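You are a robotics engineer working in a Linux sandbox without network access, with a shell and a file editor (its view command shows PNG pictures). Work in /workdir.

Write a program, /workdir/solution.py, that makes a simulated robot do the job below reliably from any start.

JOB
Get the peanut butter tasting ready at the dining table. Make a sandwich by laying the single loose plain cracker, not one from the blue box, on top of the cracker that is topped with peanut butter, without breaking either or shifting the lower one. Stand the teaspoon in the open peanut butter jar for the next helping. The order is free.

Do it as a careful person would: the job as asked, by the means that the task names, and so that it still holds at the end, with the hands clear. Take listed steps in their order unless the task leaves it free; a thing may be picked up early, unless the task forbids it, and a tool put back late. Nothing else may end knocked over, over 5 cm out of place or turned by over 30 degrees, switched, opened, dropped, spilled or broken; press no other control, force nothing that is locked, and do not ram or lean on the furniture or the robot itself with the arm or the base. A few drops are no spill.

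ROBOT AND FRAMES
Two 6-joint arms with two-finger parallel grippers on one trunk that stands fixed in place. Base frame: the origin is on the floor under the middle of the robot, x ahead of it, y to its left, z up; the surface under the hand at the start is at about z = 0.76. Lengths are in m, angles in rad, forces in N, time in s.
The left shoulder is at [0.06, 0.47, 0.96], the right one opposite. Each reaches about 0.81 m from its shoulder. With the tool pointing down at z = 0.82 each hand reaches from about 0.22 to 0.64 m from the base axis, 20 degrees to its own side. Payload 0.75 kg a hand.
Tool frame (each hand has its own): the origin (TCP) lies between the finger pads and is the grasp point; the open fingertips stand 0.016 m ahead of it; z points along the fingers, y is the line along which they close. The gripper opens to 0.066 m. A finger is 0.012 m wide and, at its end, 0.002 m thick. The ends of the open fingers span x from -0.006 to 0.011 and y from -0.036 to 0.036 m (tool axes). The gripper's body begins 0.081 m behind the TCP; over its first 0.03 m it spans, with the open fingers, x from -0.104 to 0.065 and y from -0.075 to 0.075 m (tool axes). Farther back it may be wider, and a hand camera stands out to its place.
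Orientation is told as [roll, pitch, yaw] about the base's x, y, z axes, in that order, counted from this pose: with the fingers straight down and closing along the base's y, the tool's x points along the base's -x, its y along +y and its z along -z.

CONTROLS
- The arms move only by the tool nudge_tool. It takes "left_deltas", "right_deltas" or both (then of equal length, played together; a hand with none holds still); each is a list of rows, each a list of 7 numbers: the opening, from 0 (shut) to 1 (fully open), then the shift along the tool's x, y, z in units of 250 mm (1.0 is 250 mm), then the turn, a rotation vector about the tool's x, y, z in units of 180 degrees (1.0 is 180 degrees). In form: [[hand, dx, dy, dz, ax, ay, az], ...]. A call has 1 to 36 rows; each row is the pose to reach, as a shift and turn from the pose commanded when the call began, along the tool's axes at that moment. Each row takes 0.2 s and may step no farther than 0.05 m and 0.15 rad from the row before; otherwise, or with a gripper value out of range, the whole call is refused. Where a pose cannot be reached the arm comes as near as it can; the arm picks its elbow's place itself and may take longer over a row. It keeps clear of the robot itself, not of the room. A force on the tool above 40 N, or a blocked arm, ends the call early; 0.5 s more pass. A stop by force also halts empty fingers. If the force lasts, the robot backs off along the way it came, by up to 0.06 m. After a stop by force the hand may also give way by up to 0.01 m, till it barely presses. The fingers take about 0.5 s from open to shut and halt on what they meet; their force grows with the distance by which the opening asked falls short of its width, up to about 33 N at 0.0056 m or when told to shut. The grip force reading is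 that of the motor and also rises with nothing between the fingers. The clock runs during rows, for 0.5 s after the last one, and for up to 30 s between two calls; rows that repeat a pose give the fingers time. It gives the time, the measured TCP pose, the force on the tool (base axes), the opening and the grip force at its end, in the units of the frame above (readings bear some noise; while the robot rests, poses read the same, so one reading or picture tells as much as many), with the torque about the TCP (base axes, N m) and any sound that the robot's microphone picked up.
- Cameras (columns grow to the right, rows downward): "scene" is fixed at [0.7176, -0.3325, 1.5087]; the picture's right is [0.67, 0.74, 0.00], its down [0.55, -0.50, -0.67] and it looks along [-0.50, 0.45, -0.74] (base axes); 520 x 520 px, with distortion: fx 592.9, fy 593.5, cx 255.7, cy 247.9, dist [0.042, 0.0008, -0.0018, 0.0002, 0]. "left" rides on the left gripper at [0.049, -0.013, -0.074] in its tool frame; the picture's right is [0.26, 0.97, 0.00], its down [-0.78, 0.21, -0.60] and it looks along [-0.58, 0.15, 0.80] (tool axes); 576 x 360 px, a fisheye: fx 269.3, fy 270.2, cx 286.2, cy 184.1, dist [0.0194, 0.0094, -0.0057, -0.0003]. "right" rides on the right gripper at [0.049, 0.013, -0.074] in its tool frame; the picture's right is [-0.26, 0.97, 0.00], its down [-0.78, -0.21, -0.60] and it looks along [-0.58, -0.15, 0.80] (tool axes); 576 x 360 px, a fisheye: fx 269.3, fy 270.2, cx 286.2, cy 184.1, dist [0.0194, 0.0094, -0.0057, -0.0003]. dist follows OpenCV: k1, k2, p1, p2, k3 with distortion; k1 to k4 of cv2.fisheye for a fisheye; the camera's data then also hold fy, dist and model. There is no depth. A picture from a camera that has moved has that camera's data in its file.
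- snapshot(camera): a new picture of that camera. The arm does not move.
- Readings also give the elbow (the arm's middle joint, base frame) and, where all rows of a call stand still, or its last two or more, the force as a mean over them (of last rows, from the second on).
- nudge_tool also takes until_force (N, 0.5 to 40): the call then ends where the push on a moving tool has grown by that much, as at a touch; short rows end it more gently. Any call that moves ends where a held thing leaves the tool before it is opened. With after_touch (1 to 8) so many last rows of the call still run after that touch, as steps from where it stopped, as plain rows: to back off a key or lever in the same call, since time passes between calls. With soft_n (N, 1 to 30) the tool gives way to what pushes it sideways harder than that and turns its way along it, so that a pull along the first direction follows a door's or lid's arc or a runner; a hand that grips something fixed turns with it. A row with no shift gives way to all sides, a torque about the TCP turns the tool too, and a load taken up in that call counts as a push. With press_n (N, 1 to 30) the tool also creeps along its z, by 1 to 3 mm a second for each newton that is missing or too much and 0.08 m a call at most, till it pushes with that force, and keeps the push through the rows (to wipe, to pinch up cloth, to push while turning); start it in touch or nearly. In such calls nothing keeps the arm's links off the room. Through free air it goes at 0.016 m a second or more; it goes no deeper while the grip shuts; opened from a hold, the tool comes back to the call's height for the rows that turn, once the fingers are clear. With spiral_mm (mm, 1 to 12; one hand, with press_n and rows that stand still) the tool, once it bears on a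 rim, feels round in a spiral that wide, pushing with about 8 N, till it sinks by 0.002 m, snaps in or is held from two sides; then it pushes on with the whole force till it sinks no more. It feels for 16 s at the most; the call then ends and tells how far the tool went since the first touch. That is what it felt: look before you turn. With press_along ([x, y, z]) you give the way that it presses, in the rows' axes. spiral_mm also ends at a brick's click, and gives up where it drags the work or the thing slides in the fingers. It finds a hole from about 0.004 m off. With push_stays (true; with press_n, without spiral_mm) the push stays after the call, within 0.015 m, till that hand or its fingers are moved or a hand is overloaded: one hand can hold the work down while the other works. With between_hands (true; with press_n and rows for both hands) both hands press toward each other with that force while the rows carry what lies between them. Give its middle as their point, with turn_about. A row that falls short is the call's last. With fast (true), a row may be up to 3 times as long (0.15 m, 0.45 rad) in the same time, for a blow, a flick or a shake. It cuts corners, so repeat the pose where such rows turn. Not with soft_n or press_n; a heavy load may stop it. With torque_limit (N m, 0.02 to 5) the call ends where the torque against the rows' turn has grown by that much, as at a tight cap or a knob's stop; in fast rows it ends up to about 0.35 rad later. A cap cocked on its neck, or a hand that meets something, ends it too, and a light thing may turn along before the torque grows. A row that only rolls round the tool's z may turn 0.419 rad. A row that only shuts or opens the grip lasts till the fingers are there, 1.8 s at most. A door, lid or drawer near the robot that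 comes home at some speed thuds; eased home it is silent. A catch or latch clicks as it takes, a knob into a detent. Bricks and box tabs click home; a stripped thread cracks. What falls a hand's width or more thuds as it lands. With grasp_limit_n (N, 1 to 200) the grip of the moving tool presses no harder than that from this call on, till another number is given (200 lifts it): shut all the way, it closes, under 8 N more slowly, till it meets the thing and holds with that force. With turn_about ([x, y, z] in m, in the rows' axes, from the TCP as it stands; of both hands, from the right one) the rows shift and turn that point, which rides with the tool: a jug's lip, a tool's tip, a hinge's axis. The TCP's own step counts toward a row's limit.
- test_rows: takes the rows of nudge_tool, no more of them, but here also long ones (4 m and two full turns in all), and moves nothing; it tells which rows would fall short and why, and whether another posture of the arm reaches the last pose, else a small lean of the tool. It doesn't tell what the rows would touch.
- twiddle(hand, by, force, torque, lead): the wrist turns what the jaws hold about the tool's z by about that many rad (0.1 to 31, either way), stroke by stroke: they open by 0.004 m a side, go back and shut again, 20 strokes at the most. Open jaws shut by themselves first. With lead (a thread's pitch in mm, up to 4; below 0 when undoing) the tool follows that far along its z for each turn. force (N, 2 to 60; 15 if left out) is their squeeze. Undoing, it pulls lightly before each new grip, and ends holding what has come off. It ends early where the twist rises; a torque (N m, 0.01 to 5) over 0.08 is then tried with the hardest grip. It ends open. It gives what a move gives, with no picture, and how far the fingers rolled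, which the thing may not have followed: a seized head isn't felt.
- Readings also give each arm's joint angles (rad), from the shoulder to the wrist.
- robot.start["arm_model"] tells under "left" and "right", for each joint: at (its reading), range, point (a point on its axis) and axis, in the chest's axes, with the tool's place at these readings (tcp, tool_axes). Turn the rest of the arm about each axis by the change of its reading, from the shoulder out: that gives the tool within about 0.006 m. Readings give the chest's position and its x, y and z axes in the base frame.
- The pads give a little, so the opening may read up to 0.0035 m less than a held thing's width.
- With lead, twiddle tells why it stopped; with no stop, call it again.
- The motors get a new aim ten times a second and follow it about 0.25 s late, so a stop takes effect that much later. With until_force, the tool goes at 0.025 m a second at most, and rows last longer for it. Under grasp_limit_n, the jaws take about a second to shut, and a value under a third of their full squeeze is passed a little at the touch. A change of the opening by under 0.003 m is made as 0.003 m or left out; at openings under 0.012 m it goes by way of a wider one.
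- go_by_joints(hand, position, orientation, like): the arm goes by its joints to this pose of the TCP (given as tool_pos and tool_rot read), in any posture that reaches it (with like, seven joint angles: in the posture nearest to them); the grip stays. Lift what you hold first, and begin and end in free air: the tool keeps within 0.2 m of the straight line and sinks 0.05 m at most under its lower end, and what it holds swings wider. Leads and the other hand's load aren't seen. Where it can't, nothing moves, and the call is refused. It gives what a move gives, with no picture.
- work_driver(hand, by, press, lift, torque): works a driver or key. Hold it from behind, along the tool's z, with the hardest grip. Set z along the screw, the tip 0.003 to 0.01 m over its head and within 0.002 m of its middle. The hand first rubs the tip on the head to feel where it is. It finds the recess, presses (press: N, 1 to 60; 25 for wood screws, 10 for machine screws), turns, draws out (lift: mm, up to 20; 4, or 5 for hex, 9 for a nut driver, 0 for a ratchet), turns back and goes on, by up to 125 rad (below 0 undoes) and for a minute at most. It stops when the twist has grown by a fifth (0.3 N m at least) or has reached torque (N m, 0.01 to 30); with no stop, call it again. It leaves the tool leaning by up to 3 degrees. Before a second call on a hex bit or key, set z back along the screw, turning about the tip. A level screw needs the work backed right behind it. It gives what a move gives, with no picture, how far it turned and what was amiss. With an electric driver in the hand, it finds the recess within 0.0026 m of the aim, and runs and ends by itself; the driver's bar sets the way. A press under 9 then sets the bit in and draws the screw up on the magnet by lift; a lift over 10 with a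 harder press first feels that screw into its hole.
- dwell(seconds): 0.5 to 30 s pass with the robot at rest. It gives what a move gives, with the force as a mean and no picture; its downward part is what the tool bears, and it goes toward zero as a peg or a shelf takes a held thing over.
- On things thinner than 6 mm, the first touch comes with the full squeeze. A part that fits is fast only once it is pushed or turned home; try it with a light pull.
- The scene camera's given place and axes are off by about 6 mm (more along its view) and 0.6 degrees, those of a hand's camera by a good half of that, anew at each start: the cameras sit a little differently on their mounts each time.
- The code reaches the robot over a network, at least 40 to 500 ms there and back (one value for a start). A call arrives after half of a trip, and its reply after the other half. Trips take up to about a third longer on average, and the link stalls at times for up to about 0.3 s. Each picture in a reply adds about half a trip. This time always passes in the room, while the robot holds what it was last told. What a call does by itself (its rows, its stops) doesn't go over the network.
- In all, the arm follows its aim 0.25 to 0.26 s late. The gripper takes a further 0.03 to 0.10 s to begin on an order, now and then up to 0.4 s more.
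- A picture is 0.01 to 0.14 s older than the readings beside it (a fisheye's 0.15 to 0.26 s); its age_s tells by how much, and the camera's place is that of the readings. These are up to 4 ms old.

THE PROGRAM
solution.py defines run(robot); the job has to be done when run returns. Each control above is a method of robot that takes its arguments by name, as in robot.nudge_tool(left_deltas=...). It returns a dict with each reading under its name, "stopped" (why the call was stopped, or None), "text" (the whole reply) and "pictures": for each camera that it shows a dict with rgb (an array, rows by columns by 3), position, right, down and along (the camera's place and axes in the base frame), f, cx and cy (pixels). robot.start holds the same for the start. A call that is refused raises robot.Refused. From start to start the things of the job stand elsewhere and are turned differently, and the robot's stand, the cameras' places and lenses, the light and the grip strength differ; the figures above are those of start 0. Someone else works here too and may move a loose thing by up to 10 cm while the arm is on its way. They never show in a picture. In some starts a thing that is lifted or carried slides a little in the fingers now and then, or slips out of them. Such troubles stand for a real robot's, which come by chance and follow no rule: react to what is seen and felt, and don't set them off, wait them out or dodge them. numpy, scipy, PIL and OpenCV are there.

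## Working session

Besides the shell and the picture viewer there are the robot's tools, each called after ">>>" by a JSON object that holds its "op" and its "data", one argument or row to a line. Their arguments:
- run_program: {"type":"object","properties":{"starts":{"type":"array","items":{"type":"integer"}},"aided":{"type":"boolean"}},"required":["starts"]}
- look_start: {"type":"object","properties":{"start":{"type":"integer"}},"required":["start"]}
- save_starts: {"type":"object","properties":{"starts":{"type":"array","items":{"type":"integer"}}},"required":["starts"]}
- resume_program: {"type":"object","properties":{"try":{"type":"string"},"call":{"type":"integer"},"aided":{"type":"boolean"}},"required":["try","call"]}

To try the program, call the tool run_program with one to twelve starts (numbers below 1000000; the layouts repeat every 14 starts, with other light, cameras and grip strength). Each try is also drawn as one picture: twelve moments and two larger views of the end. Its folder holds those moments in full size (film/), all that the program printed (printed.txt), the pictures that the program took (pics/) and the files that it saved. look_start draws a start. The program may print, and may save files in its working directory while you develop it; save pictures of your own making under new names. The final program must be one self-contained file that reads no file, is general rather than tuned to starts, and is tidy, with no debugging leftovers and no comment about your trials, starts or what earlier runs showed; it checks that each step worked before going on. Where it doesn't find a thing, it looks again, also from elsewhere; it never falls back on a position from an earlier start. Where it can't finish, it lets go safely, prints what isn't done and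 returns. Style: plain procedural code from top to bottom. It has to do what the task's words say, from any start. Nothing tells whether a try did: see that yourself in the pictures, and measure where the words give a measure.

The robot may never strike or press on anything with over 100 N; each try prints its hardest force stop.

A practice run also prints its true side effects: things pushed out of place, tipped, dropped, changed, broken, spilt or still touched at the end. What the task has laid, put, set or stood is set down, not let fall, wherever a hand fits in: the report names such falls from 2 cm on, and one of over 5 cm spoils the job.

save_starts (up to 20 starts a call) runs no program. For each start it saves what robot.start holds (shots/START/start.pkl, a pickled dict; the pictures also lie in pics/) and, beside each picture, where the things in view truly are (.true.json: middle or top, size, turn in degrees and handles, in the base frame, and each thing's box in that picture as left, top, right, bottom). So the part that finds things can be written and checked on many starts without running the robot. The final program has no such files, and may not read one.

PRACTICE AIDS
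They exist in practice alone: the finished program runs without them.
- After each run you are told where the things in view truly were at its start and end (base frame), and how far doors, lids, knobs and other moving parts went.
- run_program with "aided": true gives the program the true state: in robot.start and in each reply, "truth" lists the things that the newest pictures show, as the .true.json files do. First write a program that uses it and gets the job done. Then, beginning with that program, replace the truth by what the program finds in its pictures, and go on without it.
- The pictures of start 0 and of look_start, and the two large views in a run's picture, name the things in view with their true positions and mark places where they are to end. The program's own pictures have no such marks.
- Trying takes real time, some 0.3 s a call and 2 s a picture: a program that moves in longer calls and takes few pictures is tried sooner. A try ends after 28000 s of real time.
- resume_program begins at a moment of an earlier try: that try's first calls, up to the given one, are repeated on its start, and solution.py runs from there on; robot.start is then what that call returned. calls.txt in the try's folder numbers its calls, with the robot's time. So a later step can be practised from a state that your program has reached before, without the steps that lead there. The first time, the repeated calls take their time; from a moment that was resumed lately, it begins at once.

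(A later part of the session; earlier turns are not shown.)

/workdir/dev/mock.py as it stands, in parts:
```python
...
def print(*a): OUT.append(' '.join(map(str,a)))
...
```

```bash
cd /workdir/dev && cat p5_job.py
```

```text
# ---------------------------------------------------------------- looking round and moving about

FINDERS = dict(topped=(find_topped, 0.64), jar=(find_jar, 0.55), plain=(find_plain, 0.55), spoon=(find_spoon, 0.55))
LOOKOUTS = [(0.24, 0.33, 1.08), (0.33, 0.22, 1.08), (0.38, 0.32, 1.1), (0.27, 0.16, 1.02)]


def view(*names):
    return [with_colours(look(name)) for name in names]


def sight(name, cams, reach=None):
    """Find a thing, within reach of its last place or anywhere, and note where it is.
    Gives how far it has moved; None if these pictures do not show it."""
    find, least = FINDERS[name]
    last = S["things"].get(name)
    pose, score = find(cams, last, reach) if reach else find(cams)
    if last is not None and apart(pose, last) > 0.01:
        same, same_score = find(cams, last, 0.04 if name == "spoon" else 0.008)
        pose, score = (same, same_score) if same_score > score - 0.1 else (pose, score - 0.08)
    dbg("sight", name, len(cams), np.r_[pose[:2] * 1000, np.degrees(pose[2])], round(score, 2), terr(name, pose))
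    moved = np.inf if last is None else apart(pose, last)
    if score >= least:
        S["things"][name] = pose
    elif score < least - 0.12 or moved > 0.004:
        return None
    if name == "topped" and not S["cracker tries"]:
        S["edge"] = pose[1] - 0.17
    return moved


def note_shapes():
    for hand in HANDS:
        S[hand]["shape"] = arm_shape(hand, joints(hand), FULL_OPEN)


def travel(hand, q, load=NOTHING, speed=0.2):
    """Take a clear way to this posture."""
    width = max(opening(hand), S[hand]["opening"] * FULL_OPEN)
    path = None if q is None else route(hand, joints(hand), q, width, load)
    if path is None: dbg("   NO ROUTE", hand, q)
    arrived = path is not None and follow(hand, path, speed)
    note_shapes()
    return arrived


def slide(hand, p, R, speed=0.06, free=True):
    """Go straight to this pose."""
    path = line(hand, p, R)
    if path is None: dbg("   NO LINE", hand, p)
    return path is not None and follow(hand, path, speed, free)


def lift(hand, rise):
    p, R = true_pose(hand)
    return any(slide(hand, p + rise * UP - back * R[:, 2], R) for back in (0, rise))


def go_to_lookout(hand, number=0, target=(0.42, -0.04)):
    """Take the hand out of the way, with its camera on the target."""
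    x, y, z = LOOKOUTS[number]
    p = np.array([x, y if hand == "left" else max(-y, S["edge"] + 0.06), z])
    away = np.array(target[:2]) - p[:2]
    best = np.arctan2(np.linalg.norm(away) + 0.08, z + 0.06 - TABLE) - 0.4
    for lean in (best, best / 2, 0.0):
        q = solve(hand, p, tool_axes(np.arctan2(away[1], away[0]), lean))
        if q is not None and (np.abs(q - joints(hand)).max() < 0.05 or travel(hand, q)):
            return True
    return False


def ease(hand, share):
    """Take the push off the fingertips, but leave them where they are."""
    q = joints(hand)
    rising = np.linalg.lstsq(forward(S[hand], q)[2], np.r_[UP, 0, 0, 0], rcond=None)[0]
    play(hand, [q + S[hand]["sag"] + share * np.sign(rising) * (np.abs(rising) > 0.2) * FRICTION] * 2)


def touch_down(hand, p, R):
    """Lower the fingertips onto the table, which they should touch at this pose."""
    if not (slide(hand, p + 0.007 * UP, R, 0.03) and settle(hand, p + 0.007 * UP, R, 0.0025, 2) < 0.005):
        return False
    for depth in np.arange(0.001, 0.012, 0.0025):
        before = true_pose(hand)[0][2] - p[2]
        if not slide(hand, p - depth * UP, R, 0.03, free=False):
            return False
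        height = true_pose(hand)[0][2] - p[2]
        dbg("   down", depth, (true_pose(hand)[0] - p) * 1000, S["reply"][hand + "_contact_force"])
        if before - height < 0.001 and height + depth > 0.002:
            ease(hand, 0.4)
            return height < 0.01
    return False


def put_back(hand, p, R):
    """Set what the hand holds down again where it took it."""
    if travel(hand, solve(hand, p + 0.035 * UP, R)):
        slide(hand, p + 0.001 * UP, R, 0.03, free=False)


def let_go(hand):
    """Rise from the table and open the fingers."""
    if true_pose(hand)[0][2] < TABLE + 0.055:
        if S[hand]["opening"] == 0:
            set_grip(hand, opening(hand) + 0.013)
        lift(hand, 0.04)
    if S[hand]["opening"] < 1:
        set_grip(hand, FULL_OPEN, grasp_limit_n=200)


# ---------------------------------------------------------------- the sandwich

DOLLOP_TOP = np.array([0.0, 0.0025, 0.0])    # the middle of its flat top in the lower cracker's axes
LET_GO_AT = DOLLOP_HEIGHT + 0.006
LEVEL, ASKEW = 0.27, 0.6                     # tilts of the upper cracker: fine as it is, still on top


def holds_cracker(hand):
    return 0.046 < opening(hand) < 0.058


def lies_on_top(tilt=ASKEW):
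    plain, topped = S["things"].get("plain"), S["things"].get("topped")
    return (plain is not None and topped is not None and apart(plain, topped) < 0.016
            and plain[3] > 0.009 and np.linalg.norm(plain[4:]) < tilt)


def sight_plain(hand, near, reach=0.04):
    """Note the plain cracker's full pose from a close-up. Gives how far it is from near; None if it is not seen."""
    pose, score = find_tilted(look(hand), near, reach)
    dbg("close", np.r_[pose[:2] * 1000, np.degrees(pose[2]), pose[3] * 1000, np.degrees(pose[4:])], round(score, 2), terr("plain", pose))
    if score < 0.55:
        return None
    if pose[3] < 0.006 and np.linalg.norm(pose[4:]) < 0.12 or pose[3] < 0.003:
        pose[3:] = 0
    S["things"]["plain"] = pose
    return apart(pose, near)


def take_cracker(hand, yaw, lean):
    """Pinch the plain cracker by two edges and lift it a little."""
    def pose(rise):
        return cracker_grip_pose(S["things"]["plain"], yaw, lean, rise)

    def still_there(within):
        before = S["things"]["plain"]
        moved = sight_plain(hand, before)
        return moved is not None and moved < within and np.linalg.norm(S["things"]["plain"][4:] - before[4:]) < 0.15

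    if not any(travel(hand, solve(hand, *pose(rise))) for rise in (0.06, 0.03)):
        return False
    if not (still_there(0.012) and slide(hand, *pose(0.02)) and still_there(0.008)):
        return False
    flat = S["things"]["plain"][3] == 0
    if flat and not touch_down(hand, *pose(0.0)):
        return False
    if not flat and not (slide(hand, *pose(0.0), 0.02) and settle(hand, *pose(0.0), 0.0015) < 0.003):
        return False
    if not still_there(0.005):
        return False
    for force in (4, 6):
        if set_grip(hand, 0.0, rows=2, grasp_limit_n=force) < 0.056:
            break
    dbg("grip", opening(hand), S["reply"][hand + "_grip_force"], (true_pose(hand)[0] - pose(0)[0]) * 1000)
    if not holds_cracker(hand):
        return False
    if flat:
        learn_touch(hand, pinch_point(lean))
    return slide(hand, pose(0.0)[0] + CARRY_AT * UP, pose(0.0)[1], 0.04) and holds_cracker(hand)


def held_cracker(hand, held):
    """The held cracker's middle and axes in the tool frame, corrected by a picture."""
    cam = look(hand)
    p, R = true_pose(hand)
    pose, score = find_tilted(cam, p + R @ held[0], 0.015, [(p + R @ held[0])[2] - TABLE])
    middle, axes = cracker_frame(pose)
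    expected = R @ held[1]
    quarters = [axes @ rotv(k * np.pi / 2 * UP) for k in range(4)]
    axes = max(quarters, key=lambda turned: np.trace(turned.T @ expected))
    dbg("held", (R.T @ (middle - p) - held[0]) * 1000, np.degrees(vrot(R.T @ axes @ held[1].T)), round(score, 2), inhand(hand, "plain"))
    return (R.T @ (middle - p), R.T @ axes) if score > 0.55 else held


def lay_cracker(hand, lean):
    """Carry the held cracker over the topped one and let it go just above the peanut butter."""
    held = (pinch_point(lean), tool_axes(0, lean).T)
    load = cracker_load(lean)

    def pose(height):
        topped = S["things"]["topped"]
        R = rotv(square_to(topped, yaw) * UP) @ held[1].T
        return np.r_[topped[:2], TABLE + height] + rotv(topped[2] * UP) @ DOLLOP_TOP - R @ held[0], R

    tried = []
    for _ in range(5):
        stops = [stop for stop in stops_before_laying(hand, lean) if not any(np.allclose(stop[2], q, atol=0.05) for q in tried)]
        if not stops or not holds_cracker(hand):
            return False
        _, yaw, q = stops[0]
        tried.append(q)
        dbg("STOP", [round(float(s[0]), 2) for s in stops[:5]], round(np.degrees(yaw)))
        if not travel(hand, q, load, 0.12):
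            continue
        moved = sight("topped", view(hand, "scene"), 0.13)
        if moved is None or moved > 0.012 or not travel(hand, solve(hand, *pose(CARRY_AT)), load, 0.08):
            continue
        held = held_cracker(hand, held)
        if not holds_cracker(hand):
            return False
        if slide(hand, *pose(CARRY_AT - 0.004), 0.04) and slide(hand, *pose(LET_GO_AT), 0.02) and settle(hand, *pose(LET_GO_AT), 0.0015) < 0.005:
            set_grip(hand, FULL_OPEN)
            return True
        lift(hand, 0.012)
    return False


def make_sandwich():
    """Take and lay the plain cracker, again if need be, as long as the hand's camera keeps it in sight."""
    while S["cracker tries"] < 8 and not lies_on_top(LEVEL if S["lays"] < 3 else ASKEW):
        S["cracker tries"] += 1
        plan = plan_cracker()
        dbg("PLAN cracker", plan and (plan[0], np.degrees(plan[1:])))
        if plan is None:
            return
        hand, yaw, lean = plan
        S["tried"].append((hand, lean))
        if take_cracker(hand, yaw, lean):
            plain = S["things"].pop("plain")
            if lay_cracker(hand, lean):
                S["lays"] += 1
            elif holds_cracker(hand):
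                put_back(hand, *cracker_grip_pose(plain, yaw, lean, 0.004 * (plain[3] > 0)))
        let_go(hand)
        note_shapes()
        p, R = true_pose(hand)
        if sight_plain(hand, p + R @ pinch_point(lean), 0.06) is None:
            return
        tr("plain cracker", "topped cracker")


def plain_covers_topped():
    """Look from close by whether the plain cracker lies on the topped one or against it."""
    topped = np.r_[S["things"]["topped"], DOLLOP_HEIGHT + 0.025, 0, 0]
    grips = [(cost, hand, postures[1]) for hand in HANDS for cost, _, _, postures in cracker_grips(hand, topped, [0, 0.3], ())]
    hand = next((hand for _, hand, q in sorted(grips, key=lambda grip: grip[0])[:4] if travel(hand, q)), None)
    moved = hand and sight_plain(hand, topped, 0.05)
    return moved is not None and moved < 0.05


# ---------------------------------------------------------------- the spoon

def holds_spoon(hand):
    return 0.002 < opening(hand) < 0.014


def take_spoon(hand, lean, side):
    """Pinch the spoon's handle near its end and lift it a little."""
    def pose(back):
        return spoon_grip_pose(S["things"]["spoon"], lean, side, back)

    def still_there():
        before = S["things"]["spoon"]
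        seen, score = fit_handle(view(hand)[0], before)
        dbg("handle", np.r_[(seen - before)[:2] * 1000, np.degrees(seen[2] - before[2])], round(score, 2), terr("spoon", seen))
        if score > 0.38 and apart(seen, before) < 0.016:
            S["things"]["spoon"] = seen
        return S["things"]["spoon"] is seen

    S[hand]["opening"] = SPOON_OPEN / FULL_OPEN
    if not (travel(hand, solve(hand, *pose(0.07))) and still_there() and slide(hand, *pose(0.03)) and still_there()):
        return False
    if not (touch_down(hand, *pose(0.0)) and still_there()):
        return False
    set_grip(hand, 0.0, rows=3, grasp_limit_n=200)
    dbg("grip", opening(hand), S["reply"][hand + "_grip_force"], (true_pose(hand)[0] - pose(0)[0]) * 1000)
    if not holds_spoon(hand):
        return False
    learn_touch(hand, pinch_point(lean))
    return lift(hand, 0.04) and holds_spoon(hand)


def dip_spoon(hand, lean, side):
    """Turn the held spoon bowl down over the jar, lower it to the bottom and let it go."""
    load = spoon_load(lean, side)

    def pose(height):
        return dip_pose(S["things"]["jar"], lean, side, yaw, slant, height)

    def lower(height, speed):
        return slide(hand, *pose(height), speed, free=False) and true_pose(hand)[0][2] < pose(height)[0][2] + 0.008

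    tried = []
    view(hand); dbg("inhand", inhand(hand, "spoon"))
    for _ in range(5):
        dips = sorted(spoon_dips(hand, lean, side),
                      key=lambda dip: dip[0] + 0.1 * np.abs(dip[3][0] - joints(hand)).max() + 0.25 * tried.count(dip[1]))
        dip = next((dip for dip in dips if route(hand, joints(hand), dip[3][0], opening(hand), load)), None)
        if dip is None or not holds_spoon(hand):
            return False
        _, yaw, slant, postures = dip
        tried.append(yaw)
        dbg("DIP", np.degrees([yaw, slant]))
        if not travel(hand, postures[0], load, 0.15):
            continue
        look(hand)
        moved = sight("jar", view("scene", OTHER[hand]), 0.13)
        dbg("inhand", inhand(hand, "spoon"))
        if moved is None or moved > 0.012:
            continue
        if not (slide(hand, *pose(JAR_HEIGHT + 0.02)) and settle(hand, *pose(JAR_HEIGHT + 0.02), 0.003) < 0.008):
            continue
        if lower(JAR_HEIGHT - 0.012, 0.04) and lower(0.03, 0.05) and lower(0.007, 0.03) and holds_spoon(hand):
            view(hand, "scene"); dbg("inhand", inhand(hand, "spoon")); tr("teaspoon", "peanut butter jar")
            ease(hand, 0.0)
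            set_grip(hand, 0.025)
            p, R = true_pose(hand)
            slide(hand, p - 0.06 * R[:, 2] + 0.01 * UP, R)
            return True
        slide(hand, *pose(JAR_HEIGHT + 0.03))
    return False


def stand_spoon():
    S["spoon tries"] += 1
    plan = plan_spoon()
    dbg("PLAN spoon", plan and (plan[0], round(np.degrees(plan[1])), plan[2]))
    if plan is None:
        return
    hand, lean, side = plan
    S["tried"].append(plan)
    go_to_lookout(OTHER[hand], 0, S["things"]["jar"])
    if take_spoon(hand, lean, side):
        spoon = S["things"].pop("spoon")
        if dip_spoon(hand, lean, side):
            S["things"]["stood"] = S["things"]["jar"]
            return
        if holds_spoon(hand):
            put_back(hand, *spoon_grip_pose(spoon, lean, side))
    let_go(hand)


# ---------------------------------------------------------------- the job

def set_up(robot):
    """Take the hands to their lookouts and map the table. Gives the pictures from there."""
    S.clear()
    S.update({"robot": robot, "reply": robot.start, "things": {}, "edge": AREA[2],
              "tried": [], "cracker tries": 0, "spoon tries": 0, "lays": 0})
    for hand in HANDS:
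        S[hand] = new_arm(hand, robot.start)
    note_shapes()
    S["scene"] = camera_of(robot.start["pictures"]["scene"])
    S["marks"] = add_marks([], S["scene"])
    first = [hand_camera(hand, robot.start["pictures"][hand]) for hand in HANDS]
    sight("topped", [with_colours(S["scene"])])
    for hand in HANDS:
        go_to_lookout(hand)
    pictures = {name: robot.snapshot(camera=name)["pictures"][name] for name in ("scene", *HANDS)}
    cams = [camera_of(pictures["scene"])] + [hand_camera(hand, pictures[hand]) for hand in HANDS] + first
    cams, S["marks"] = make_map([cam for cam in cams if cam.get("located", True)])
    S["scene"] = cams[0]
    for hand in HANDS:
        S[hand]["doubt"] = S[hand]["doubt"] + FIRST_DOUBT / 9
    return [with_colours(cam) for cam in [S["scene"]] + [hand_camera(hand, pictures[hand]) for hand in HANDS]]


def found_crackers(cams):
    """Whether both crackers are found, side by side or one on the other."""
    if lies_on_top():
        dbg("sandwich seen", [round(shows_cracker(cam, S["things"]["plain"]), 2) for cam in cams])
        if max(shows_cracker(cam, S["things"]["plain"]) for cam in cams) > 0.55 or plain_covers_topped():
            return True
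    if sight("topped", cams, 0.13 if S["cracker tries"] else None) is not None and sight("plain", cams) is not None:
        return True
    return S["cracker tries"] > 0 and plain_covers_topped()


def found_spoon(cams):
    """Whether jar and spoon are found, the spoon on the table or standing in the jar."""
    things = S["things"]
    if sight("jar", cams, 0.13 if S["spoon tries"] else None) is None:
        return False
    handle = handle_over_jar(cams, things["jar"])
    dbg("handle in jar", round(handle, 2))
    if "stood" in things and find_spoon(cams)[1] < 0.62:
        return handle > 0.2
    if sight("spoon", cams) is not None:
        things.pop("stood", None)
        return True
    if S["spoon tries"] and "spoon" not in things and handle > 0.55:
        things["stood"] = things["jar"]
    return "stood" in things


def survey(cams=None):
    """Look from one pair of lookouts after the other. Gives whether the crackers, and jar and spoon, are found."""
    crackers = spoon = False
    for number in range(len(LOOKOUTS)):
        if number or cams is None:
            for hand in HANDS:
                go_to_lookout(hand, number)
            cams = view("scene", *HANDS)
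        spoon = spoon or found_spoon(cams)
        crackers = crackers or found_crackers(cams)
        if crackers and spoon:
            break
    for hand in HANDS:
        go_to_lookout(hand)
    return crackers, spoon


def run(robot):
    crackers, spoon = survey(set_up(robot))
    while True:
        if crackers and S["cracker tries"] < 8 and not lies_on_top(LEVEL if S["lays"] < 3 else ASKEW):
            make_sandwich()
        elif spoon and S["spoon tries"] < 8 and "stood" not in S["things"]:
            stand_spoon()
        else:
            break
        crackers, spoon = survey()
    tr("plain cracker", "topped cracker", "teaspoon", "peanut butter jar")
    if not (crackers and lies_on_top()):
        print("Not done: the plain cracker is not seen lying on the topped one.")
    if not (spoon and "stood" in S["things"]):
        print("Not done: the teaspoon is not seen standing in the jar.")
```

>>> {"op": "run_program", "data": {
  "starts": [4],
  "aided": true
}}

```text
start 4: the program ran to its end; ended at 239 s after 108 calls; force stops 0; side effects: none; picture: runs/023_start4/film.png
truly, at the start (base frame, m): plain cracker middle [0.293, -0.233, 0.762], turned 98.0 degrees; topped cracker middle [0.486, -0.231, 0.762], turned -156.0 degrees; teaspoon middle [0.361, 0.088, 0.767], turned 24.0 degrees; peanut butter jar middle [0.377, -0.039, 0.808], turned 167.0 degrees; mini pumpkin middle [0.39, -0.528, 0.957], turned -160.0 degrees; jar lid middle [0.599, -0.056, 0.77], turned 180.0 degrees; snack plate middle [0.565, 0.285, 0.77], turned 180.0 degrees; peanut butter dollop middle [0.485, -0.232, 0.769]; browning dial middle [0.37, -0.457, 0.809], turned to 100.0 degrees (shut 0.0, open 250.0)
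truly, at the end (base frame, m): plain cracker middle [0.489, -0.234, 0.778], turned 113.0 degrees; topped cracker middle [0.486, -0.231, 0.762], turned -156.0 degrees; teaspoon middle [0.329, -0.055, 0.765], turned 99.0 degrees; peanut butter jar middle [0.377, -0.039, 0.808], turned 167.0 degrees; mini pumpkin middle [0.39, -0.528, 0.957], turned -160.0 degrees; browning dial middle [0.37, -0.457, 0.809], turned to 100.0 degrees (shut 0.0, open 250.0); toaster lever middle [0.392, -0.578, 0.865], slid to -0.0 (shut 0.0, open 0.06); reheat button middle [0.443, -0.474, 0.813], slid to -0.0 (shut 0.0, open 0.002); cancel button middle [0.443, -0.474, 0.789], slid to -0.0 (shut 0.0, open 0.002); toaster middle [0.388, -0.601, 0.841], turned 172.0 degrees; peanut butter dollop middle [0.485, -0.232, 0.769]; mug middle [0.54, 0.465, 0.807], turned -160.0 degrees
truly, parts that move: browning dial turns from 0 (shut) to 250 (open) degrees: 100 at the start, 100 to 100 on the way, 100 at the end; toaster lever slides from 0 (shut) to 60 (open) mm: -0 at the start, -0 to -0 on the way, -0 at the end; cancel button slides from 0 (shut) to 2 (open) mm: -0 at the start, -0 to -0 on the way, -0 at the end; reheat button slides from 0 (shut) to 2 (open) mm: -0 at the start, -0 to -0 on the way, -0 at the end; frozen button slides from 0 (shut) to 2 (open) mm: -0 at the start, -0 to -0 on the way, -0 at the end
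```

```bash
cd /workdir && cat runs/023_start4/printed.txt; grep -v "   seen" runs/023_start4/dbg.txt | cut -c1-220
```

```text
[0|0] sight topped 1 [ 478.7 -232.4  201.7] 0.85 err [-7.3 -1.4 -2.3]
[25|7] sight jar 3 [375.8 -41.7   0. ] 1.0 err [-1.2 -2.7  0. ]
[25|7] handle in jar 0.32
[25|7] sight spoon 3 [360.   84.7  23.7] 1.04 err [-1.  -3.3 -0.3]
[25|7] sight topped 3 [ 484.6 -228.8  204.4] 0.96 err [-1.4  2.2  0.4]
[25|7] sight plain 3 [ 294.8 -231.8    8. ] 0.78 err [1.8 1.2 0. ]
[25|7] PLAN cracker ('right', array([8., 0.]))
[39|9] close [ 295.6 -231.2    7.8   -2.5   -0.9    0.8] 0.87 err [ 2.6  1.8 -0.2]
[41|11] close [ 295.8 -231.3    8.1   -2.7    0.6   -0.6] 0.86 err [2.8 1.7 0.1]
[44|12]    settle [-0.8  0.8 -0.5] [-0.2  0.   0.1] [-0.3, -2.8, 6.8]
[45|13]    down 0.001 [-0.4  0.9 -0.9] [0.0, 1.7, 8.9]
[46|14]    down 0.0035 [-0.5  1.  -0.9] [-3.9, -2.6, 13.8]
[47|16] close [ 295.7 -231.     7.9   -2.3    0.1   -1.1] 0.83 err [ 2.7  2.  -0.1]
[51|17] grip 0.053 2.3 [-0.1 -0.1  0.3]
[51|17]    touch 0.35703856297797376
[53|18] STOP [0.38, 0.62, 0.94, 0.95, 1.04] 384
[54|19]    STOPPED stopped in row 1 (right hand): the held thing left the tool; the commanded pose is now the measured one
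[60|23] close [ 296.9 -229.9    7.    -2.6   -1.5   -0.4] 0.87 err [2.9 1.1 0. ]
[60|23] TRUTH plain cracker centre=[0.294, -0.231, 0.762] yaw=97.0 tilt=0 foot_top_z=[0.76, 0.764]
[60|23] TRUTH topped cracker centre=[0.486, -0.231, 0.762] yaw=-156.0 tilt=0 foot_top_z=[0.76, 0.764]
[60|23] PLAN cracker ('right', array([7., 0.]))
[62|25] close [ 296.4 -229.5    7.    -1.6    0.2    1.4] 0.86 err [2.4 1.5 0. ]
[65|27] close [ 296.9 -229.7    7.2   -2.6   -0.6   -0.3] 0.86 err [2.9 1.3 0.2]
[67|28]    settle [ 0.   1.  -0.7] [-0.2  0.3 -0.1] [0.5, 2.1, 6.0]
[68|29]    down 0.001 [-0.1  0.1 -0.9] [2.8, 3.4, 6.4]
[69|30]    down 0.0035 [ 0.7  1.3 -1.5] [-3.1, -4.4, 9.9]
[70|31]    down 0.006 [ 1.4  1.7 -1.5] [-9.1, -8.4, 16.1]
[72|33] close [ 297.1 -229.7    7.2   -2.9   -0.8   -1.4] 0.84 err [3.1 1.3 0.2]
[75|34] grip 0.053 2.9 [ 1.6  0.8 -0.8]
[75|34]    touch -0.899336882354218
[77|35] STOP [0.38, 0.62, 0.94, 0.96, 1.04] 384
[81|38] sight topped 2 [ 485.7 -228.5  202.7] 1.02 err [-0.3  2.5 -1.3]
[85|40] held [2.  0.1 1.5] [ 2.2 -0.3  0.8] 0.77 true in tool [ 6.1 -2.7 13. ] yaw 112.0 tilt 1 open 0.053
[88|42]    settle [1.3 0.3 1.2] [ 0.2 -0.   0. ] [2.1, 1.5, 3.9]
[90|43]    settle [-0.6  0.4 -2.2] [-0.2 -0.2 -0.1] [0.9, 0.2, 3.6]
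[91|44]    settle [-1.7 -0.9  0.2] [ 0.   0.6 -0.2] [8.5, 6.4, -6.5]
[92|45]    settle [1.6 0.2 3.6] [ 0.1 -0.5  0. ] [-2.3, -2.7, -6.1]
[96|48] close [ 489.3 -230.8   23.1   11.8    1.6   -8.1] 0.87 err [0.3 3.2 0.1]
[96|48] TRUTH plain cracker centre=[0.489, -0.234, 0.778] yaw=113.0 tilt=8 foot_top_z=[0.772, 0.785]
[96|48] TRUTH topped cracker centre=[0.486, -0.231, 0.762] yaw=-156.0 tilt=0 foot_top_z=[0.76, 0.764]
[105|52] sight jar 3 [376.3 -41.5   0. ] 1.0 err [-0.7 -2.5  0. ]
[105|52] handle in jar 0.03
[105|52] sight spoon 3 [360.  85.  24.] 1.05 err [-1. -3. -0.]
[105|52] sandwich seen [0.75, 0.16, 0.88]
[105|52] PLAN spoon ('right', 27, 1)
[126|57] handle [ 2.1  1.5 -0.4] 0.73 err [ 1.1 -1.6 -0.4]
[129|59] handle [-2.7 -2.1 -0.7] 0.73 err [-1.6 -3.7 -1.2]
[131|60]    settle [ 0.1 -0.3 -2.8] [-0.2  0.1 -0. ] [-6.7, -18.9, 4.1]
[132|61]    settle [ 0.4 -0.3 -2.7] [-0.2  0.  -0. ] [4.0, 9.4, -6.3]
[133|62]    settle [ 1.4 -1.4 -1. ] [ 0.  -0.2  0.3] [6.3, 20.2, -7.1]
[134|63]    down 0.001 [0.8 1.4 1.6] [-5.8, -19.7, 4.5]
[136|64]    down 0.0035 [-0.2  1.8 -1.1] [-0.3, 0.1, 7.0]
[137|65]    down 0.006 [ 0.2  2.1 -1.3] [2.8, 11.9, 9.2]
[138|67]    NOT located right
[138|67] handle [-2.  -0.9 -0.3] 0.7 err [-3.6 -4.6 -1.4]
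[140|68] grip 0.0074 27.3 [ 2.   2.8 -0.4]
[140|68]    touch -0.39855393070409306
[142|70] inhand true in tool [-26.4   2.8  45.2] yaw 23.0 tilt 21 open 0.0074
[142|70] DIP [300.   0.]
[155|75] sight jar 2 [375.8 -40.5   0. ] 0.91 err [-1.2 -1.5  0. ]
[155|75] inhand true in tool [-21.5   0.1  43.2] yaw 115.0 tilt 110 open 0.0074
[158|76]    settle [0.2 0.8 1.2] [ 0.2 -0.2  0.1] [2.5, 1.3, 4.6]
[164|81] inhand true in tool [-1.4 -0.3 53.4] yaw 120.0 tilt 142 open 0.0074
[164|81] TRUTH teaspoon centre=[0.359, -0.009, 0.859] yaw=120.0 tilt=142 foot_top_z=[0.81, 0.908] handles=[[0.367, -0.022, 0.871]]
[164|81] TRUTH peanut butter jar centre=[0.377, -0.039, 0.808] yaw=167.0 tilt=0 foot_top_z=[0.76, 0.856]
[181|90] sight jar 3 [377.5 -43.7   0. ] 0.86 err [ 0.5 -4.7  0. ]
[181|90] handle in jar 0.03
[181|90] sandwich seen [0.75, 0.2, 0.88]
[197|95] sight jar 3 [376.5 -40.5   0. ] 0.83 err [-0.5 -1.5  0. ]
[197|95] handle in jar 0.06
[205|100] sight jar 3 [377.8 -43.5   0. ] 0.83 err [ 0.8 -4.5  0. ]
[205|100] handle in jar 0.07
[222|106] sight jar 3 [377.  -43.8   0. ] 0.83 err [ 0.  -4.8  0. ]
[222|106] handle in jar 0.57
[239|108] TRUTH plain cracker centre=[0.489, -0.234, 0.778] yaw=113.0 tilt=8 foot_top_z=[0.772, 0.785]
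[239|108] TRUTH topped cracker centre=[0.486, -0.231, 0.762] yaw=-156.0 tilt=0 foot_top_z=[0.76, 0.764]
[239|108] TRUTH teaspoon centre=[0.329, -0.055, 0.765] yaw=99.0 tilt=155 foot_top_z=[0.745, 0.785] handles=[[0.332, -0.074, 0.763]]
[239|108] TRUTH peanut butter jar centre=[0.377, -0.039, 0.808] yaw=167.0 tilt=0 foot_top_z=[0.76, 0.856]
```

View /workdir/runs/023_start4/film.png

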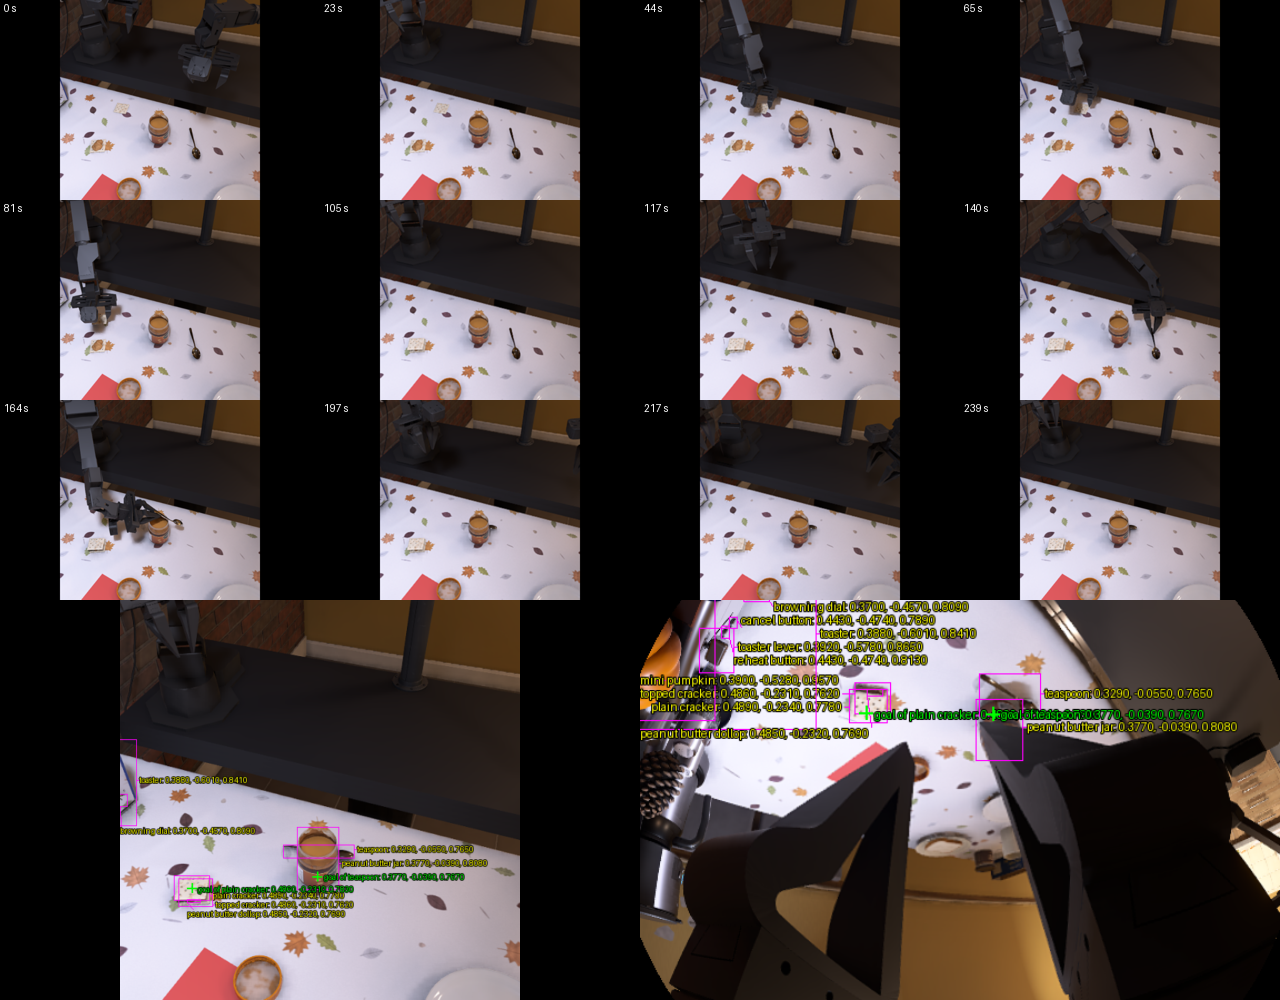

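```bash
cd /workdir/dev && cat pics.py && python3 - <<'E'
import pickle
L=pickle.load(open('/workdir/runs/023_start4/log.pkl','rb'))
for i in range(66,88):
    n,kw,r=L[i]
    print(i,n,{k:(len(v) if isinstance(v,list) else v) for k,v in kw.items()},r['clock'],r['right_opening'],r['right_grip_force'],r['right_contact_force'],list(r['pictures']), [ (t['centre'],t['yaw'],t['tilt']) for t in r.get('truth') or [] if t['name']=='teaspoon'])
E
```

```text
import sys,pickle,cv2,numpy as np
L=pickle.load(open(f'/workdir/runs/{sys.argv[1]}/log.pkl','rb')); ims=[]
for i in map(int,sys.argv[2:]):
    while L[i][0]!='snapshot': i-=1
    im=L[i][2]['pictures'][L[i][1]['camera']]['rgb']; im=cv2.resize(im,(int(im.shape[1]*320/im.shape[0]),320),interpolation=cv2.INTER_AREA); im=np.pad(im,((0,0),(0,512-im.shape[1]),(0,0))).copy()
    cv2.putText(im,str(i),(5,20),0,0.7,(0,255,0),2); ims.append(im)
n=min(3,len(ims))
while len(ims)%n: ims.append(ims[0]*0)
cv2.imwrite('/tmp/a.png',np.vstack([np.hstack(ims[i:i+n]) for i in range(0,len(ims),n)])[...,::-1])
66 nudge_tool {'right_deltas': 2} 137.8 0.041 0.1 [4.2, 9.8, -4.4] [] [([0.361, 0.088, 0.767], 24.0, 0)]Traceback (most recent call last):
  File "<stdin>", line 5, in <module>
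KeyError: 'clock'
```

```bash
cd /workdir/dev && python3 - <<'E'
import pickle
L=pickle.load(open('/workdir/runs/023_start4/log.pkl','rb'))
for i in range(66,88):
    n,kw,r=L[i]
    print(i,n,{k:(len(v) if isinstance(v,list) else v) for k,v in kw.items()},r.get('clock'),r.get('right_opening'),r.get('right_grip_force'),r.get('right_contact_force'),list(r['pictures']), [ (t['centre'],t['yaw'],t['tilt']) for t in r.get('truth') or [] if t['name']=='teaspoon'])
E
python3 pics.py 023_start4 67 70 73 74 75 80
```

```text
66 nudge_tool {'right_deltas': 2} 137.8 0.041 0.1 [4.2, 9.8, -4.4] [] [([0.361, 0.088, 0.767], 24.0, 0)]
67 snapshot {'camera': 'right'} None None None None ['right'] [([0.361, 0.088, 0.767], 24.0, 0)]
68 nudge_tool {'right_deltas': 3, 'grasp_limit_n': 200} 139.7 0.0074 27.3 [3.2, 6.9, -0.5] [] [([0.361, 0.089, 0.767], 22.0, 6)]
69 nudge_tool {'right_deltas': 9} 142.0 0.0074 27.0 [0.8, -1.3, -8.9] [] [([0.358, 0.089, 0.789], 23.0, 21)]
70 snapshot {'camera': 'right'} None None None None ['right'] [([0.358, 0.089, 0.789], 23.0, 21)]
71 nudge_tool {'right_deltas': 36} 150.6 0.0074 26.8 [-1.3, -0.2, -8.3] [] [([0.368, -0.009, 1.098], 107.0, 105)]
72 nudge_tool {'right_deltas': 20} 155.2 0.0074 27.2 [3.1, 1.0, 5.4] [] [([0.368, -0.025, 0.967], 115.0, 110)]
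73 snapshot {'camera': 'right'} None None None None ['right'] [([0.368, -0.025, 0.967], 115.0, 110)]
74 snapshot {'camera': 'scene'} None None None None ['scene'] [([0.368, -0.025, 0.966], 115.0, 110)]
75 snapshot {'camera': 'left'} None None None None ['left'] [([0.368, -0.025, 0.966], 115.0, 110)]
76 nudge_tool {'right_deltas': 3} 157.7 0.0074 27.0 [2.5, 1.3, 4.6] [] [([0.369, -0.025, 0.953], 118.0, 110)]
77 nudge_tool {'right_deltas': 7} 159.7 0.0074 27.0 [3.1, 1.3, 4.7] [] [([0.369, -0.027, 0.922], 120.0, 109)]
78 nudge_tool {'right_deltas': 9} 162.1 0.0074 27.1 [3.6, 3.7, 3.8] [] [([0.363, -0.016, 0.873], 119.0, 127)]
79 nudge_tool {'right_deltas': 5} 163.6 0.0074 26.9 [1.9, 0.2, 4.6] [] [([0.359, -0.009, 0.859], 120.0, 141)]
80 snapshot {'camera': 'right'} None None None None ['right'] [([0.359, -0.009, 0.859], 120.0, 142)]
81 snapshot {'camera': 'scene'} None None None None ['scene'] [([0.359, -0.009, 0.859], 120.0, 142)]
82 nudge_tool {'right_deltas': 2} 165.3 0.0074 27.2 [-3.5, -3.2, -0.5] [] [([0.359, -0.009, 0.859], 120.0, 142)]
83 nudge_tool {'right_deltas': 4} 166.8 0.0254 0.0 [-3.2, -2.2, -0.9] [] [([0.329, -0.055, 0.765], 99.0, 155)]
84 nudge_tool {'right_deltas': 13} 170.1 0.0254 0.1 [0.7, 1.8, -7.7] [] [([0.329, -0.055, 0.765], 99.0, 155)]
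85 nudge_tool {'left_deltas': 6} 171.9 0.0254 0.1 [0.8, 1.4, -8.1] [] [([0.329, -0.055, 0.765], 99.0, 155)]
86 nudge_tool {'right_deltas': 36} 179.7 0.0254 0.1 [7.0, 2.5, 6.3] [] [([0.329, -0.055, 0.765], 99.0, 155)]
87 nudge_tool {'right_deltas': 1} 180.6 0.0254 0.2 [8.1, 2.3, 6.5] [] [([0.329, -0.055, 0.765], 99.0, 155)]
```

View /tmp/a.png

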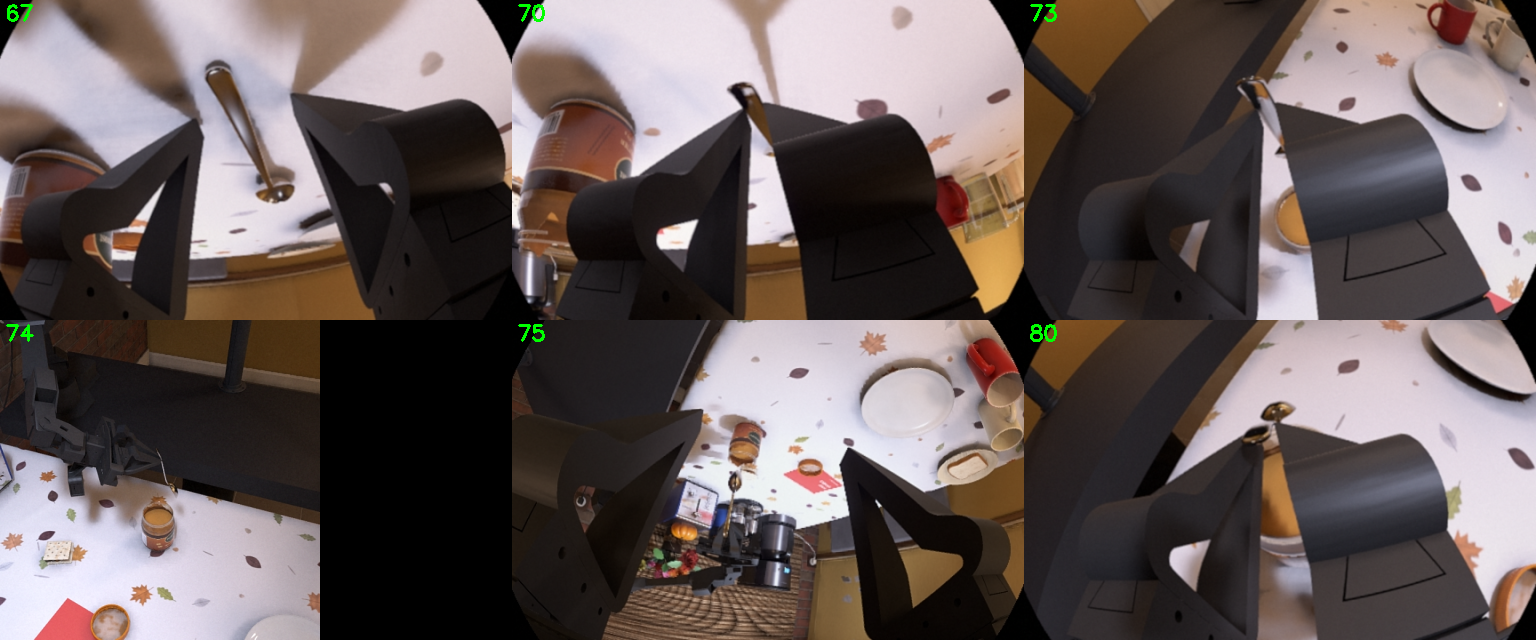

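```bash
cd /workdir && for d in runs/019_* runs/020_* runs/022_* runs/023_*; do echo "== $d"; grep -E "PLAN spoon|inhand|DIP" $d/dbg.txt | cut -c1-120; grep -A12 "PLAN spoon" $d/dbg.txt >/dev/null; grep "grip 0.00" $d/dbg.txt; done 2>/dev/null | sed 's/true in tool//'
```

```text
== runs/019_start0
== runs/019_start1
== runs/019_start2
== runs/020_start2
[116|49] PLAN spoon ('left', np.float64(12.000000000000002), -1)
[153|66] inhand  [46.8  2.3  1.3] yaw -162.0 tilt 1 open 0.0083
[153|66] DIP [20. 10.]
[164|71] inhand  [51.7 -0.3  6.1] yaw -159.0 tilt 80 open 0.0083
[172|76] inhand  [52.3 -1.2  5.8] yaw -159.0 tilt 80 open 0.0083
[151|64] grip 0.0083 24.3 [ 0.8  0.1 -0.9]
== runs/020_start3
[92|36] PLAN spoon ('left', np.float64(18.0), 1)
[126|52] inhand  [-37.1   0.1  22.4] yaw -84.0 tilt 2 open 0.0072
[126|52] DIP [100.   0.]
[140|57] inhand  [-35.   -2.5  26.2] yaw -110.0 tilt 91 open 0.0072
[150|62] inhand  [-34.5  -1.6  26. ] yaw -166.0 tilt 90 open 0.0072
[124|50] grip 0.0072 32.8 [0.4 0.6 0.1]
== runs/020_start4
[149|60] PLAN spoon ('left', np.float64(27.0), 1)
[184|76] inhand  [-40.2   4.3  31.1] yaw 24.0 tilt 5 open 0.0074
[184|76] DIP [60.  0.]
[197|81] inhand  [-35.9   0.4  21.7] yaw -165.0 tilt 91 open 0.0074
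[204|86] inhand  [-35.3   0.4  22.6] yaw -178.0 tilt 90 open 0.0074
[182|74] grip 0.0074 26.8 [ 0.6 -2.2 -0.6]
== runs/020_start5
[90|38] PLAN spoon ('left', np.float64(36.0), 1)
[127|55] inhand  [-23.9  -2.4  33.6] yaw -1.0 tilt 0 open 0.007
[127|55] DIP [60.  0.]
[145|61] inhand  [-25.3  -0.6  36.3] yaw -173.0 tilt 91 open 0.007
[156|67] inhand  [-24.1   1.   35.1] yaw -132.0 tilt 90 open 0.007
[125|53] grip 0.007 20.7 [ 1.  -1.   2.1]
== runs/020_start6
[92|37] PLAN spoon ('right', np.float64(8.0), 1)
[133|54] inhand  [-34.1  -1.   16.6] yaw 54.0 tilt 6 open 0.0072
[133|54] DIP [320.  10.]
[145|59] inhand  [-30.8   2.3  15.7] yaw -30.0 tilt 81 open 0.0072
[155|65] inhand  [-30.4   2.4  15.6] yaw -35.0 tilt 81 open 0.0072
[131|52] grip 0.0072 23.8 [0.3 3.  2.3]
== runs/020_start7
[79|34] PLAN spoon ('left', np.float64(12.000000000000002), -1)
[122|48] PLAN spoon ('left', np.float64(12.000000000000002), -1)
[166|62] PLAN spoon ('left', np.float64(12.000000000000002), -1)
[200|76] inhand  [37.6 -1.3  2.7] yaw -179.0 tilt 8 open 0.007
[200|76] DIP [ 0. 10.]
[206|80] inhand  [37.2 -0.5  2. ] yaw -177.0 tilt 80 open 0.007
[214|85] inhand  [37.4 -1.2  0.7] yaw -178.0 tilt 80 open 0.007
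[197|74] grip 0.007 32.8 [-0.6 -0.5 -0.1]
== runs/020_start8
[136|50] PLAN spoon ('left', np.float64(12.000000000000002), -1)
[201|75] PLAN spoon ('left', np.float64(12.000000000000002), -1)
[268|100] PLAN spoon ('left', np.float64(12.000000000000002), -1)
[333|125] PLAN spoon ('left', np.float64(12.000000000000002), -1)
[399|150] PLAN spoon ('left', np.float64(12.000000000000002), -1)
[463|173] PLAN spoon ('left', np.float64(12.000000000000002), -1)
[526|196] PLAN spoon ('left', np.float64(12.000000000000002), -1)
[589|219] PLAN spoon ('left', np.float64(12.000000000000002), -1)
== runs/020_start9
[133|62] PLAN spoon ('left', np.float64(27.0), 1)
[169|77] inhand  [-31.1  -5.1  30.2] yaw -67.0 tilt 8 open 0.0072
[169|77] DIP [200.   0.]
[179|82] inhand  [-33.7   0.4  25.6] yaw -47.0 tilt 90 open 0.0072
[188|87] inhand  [-33.7   1.2  25.5] yaw -27.0 tilt 91 open 0.0072
[166|75] grip 0.0072 33.0 [ 2.  -1.8  2.4]
== runs/022_start10
[162|67] PLAN spoon ('right', np.float64(36.0), 1)
[193|78] PLAN spoon ('right', np.float64(27.0), 1)
[235|94] PLAN spoon ('right', np.float64(18.0), 1)
[265|109] inhand  [-37.1  -1.9  22.8] yaw 130.0 tilt 2 open 0.0075
[265|109] DIP [280.   0.]
[282|114] inhand  [-30.4   1.   29.4] yaw 86.0 tilt 93 open 0.0075
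[290|119] inhand  [-30.7   0.9  28.5] yaw 95.0 tilt 94 open 0.0074
[263|107] grip 0.0075 24.0 [-0.4 -0.4  0.1]
== runs/023_start4
[105|52] PLAN spoon ('right', 27, 1)
[142|70] inhand  [-26.4   2.8  45.2] yaw 23.0 tilt 21 open 0.0074
[142|70] DIP [300.   0.]
[155|75] inhand  [-21.5   0.1  43.2] yaw 115.0 tilt 110 open 0.0074
[164|81] inhand  [-1.4 -0.3 53.4] yaw 120.0 tilt 142 open 0.0074
[140|68] grip 0.0074 27.3 [ 2.   2.8 -0.4]
```

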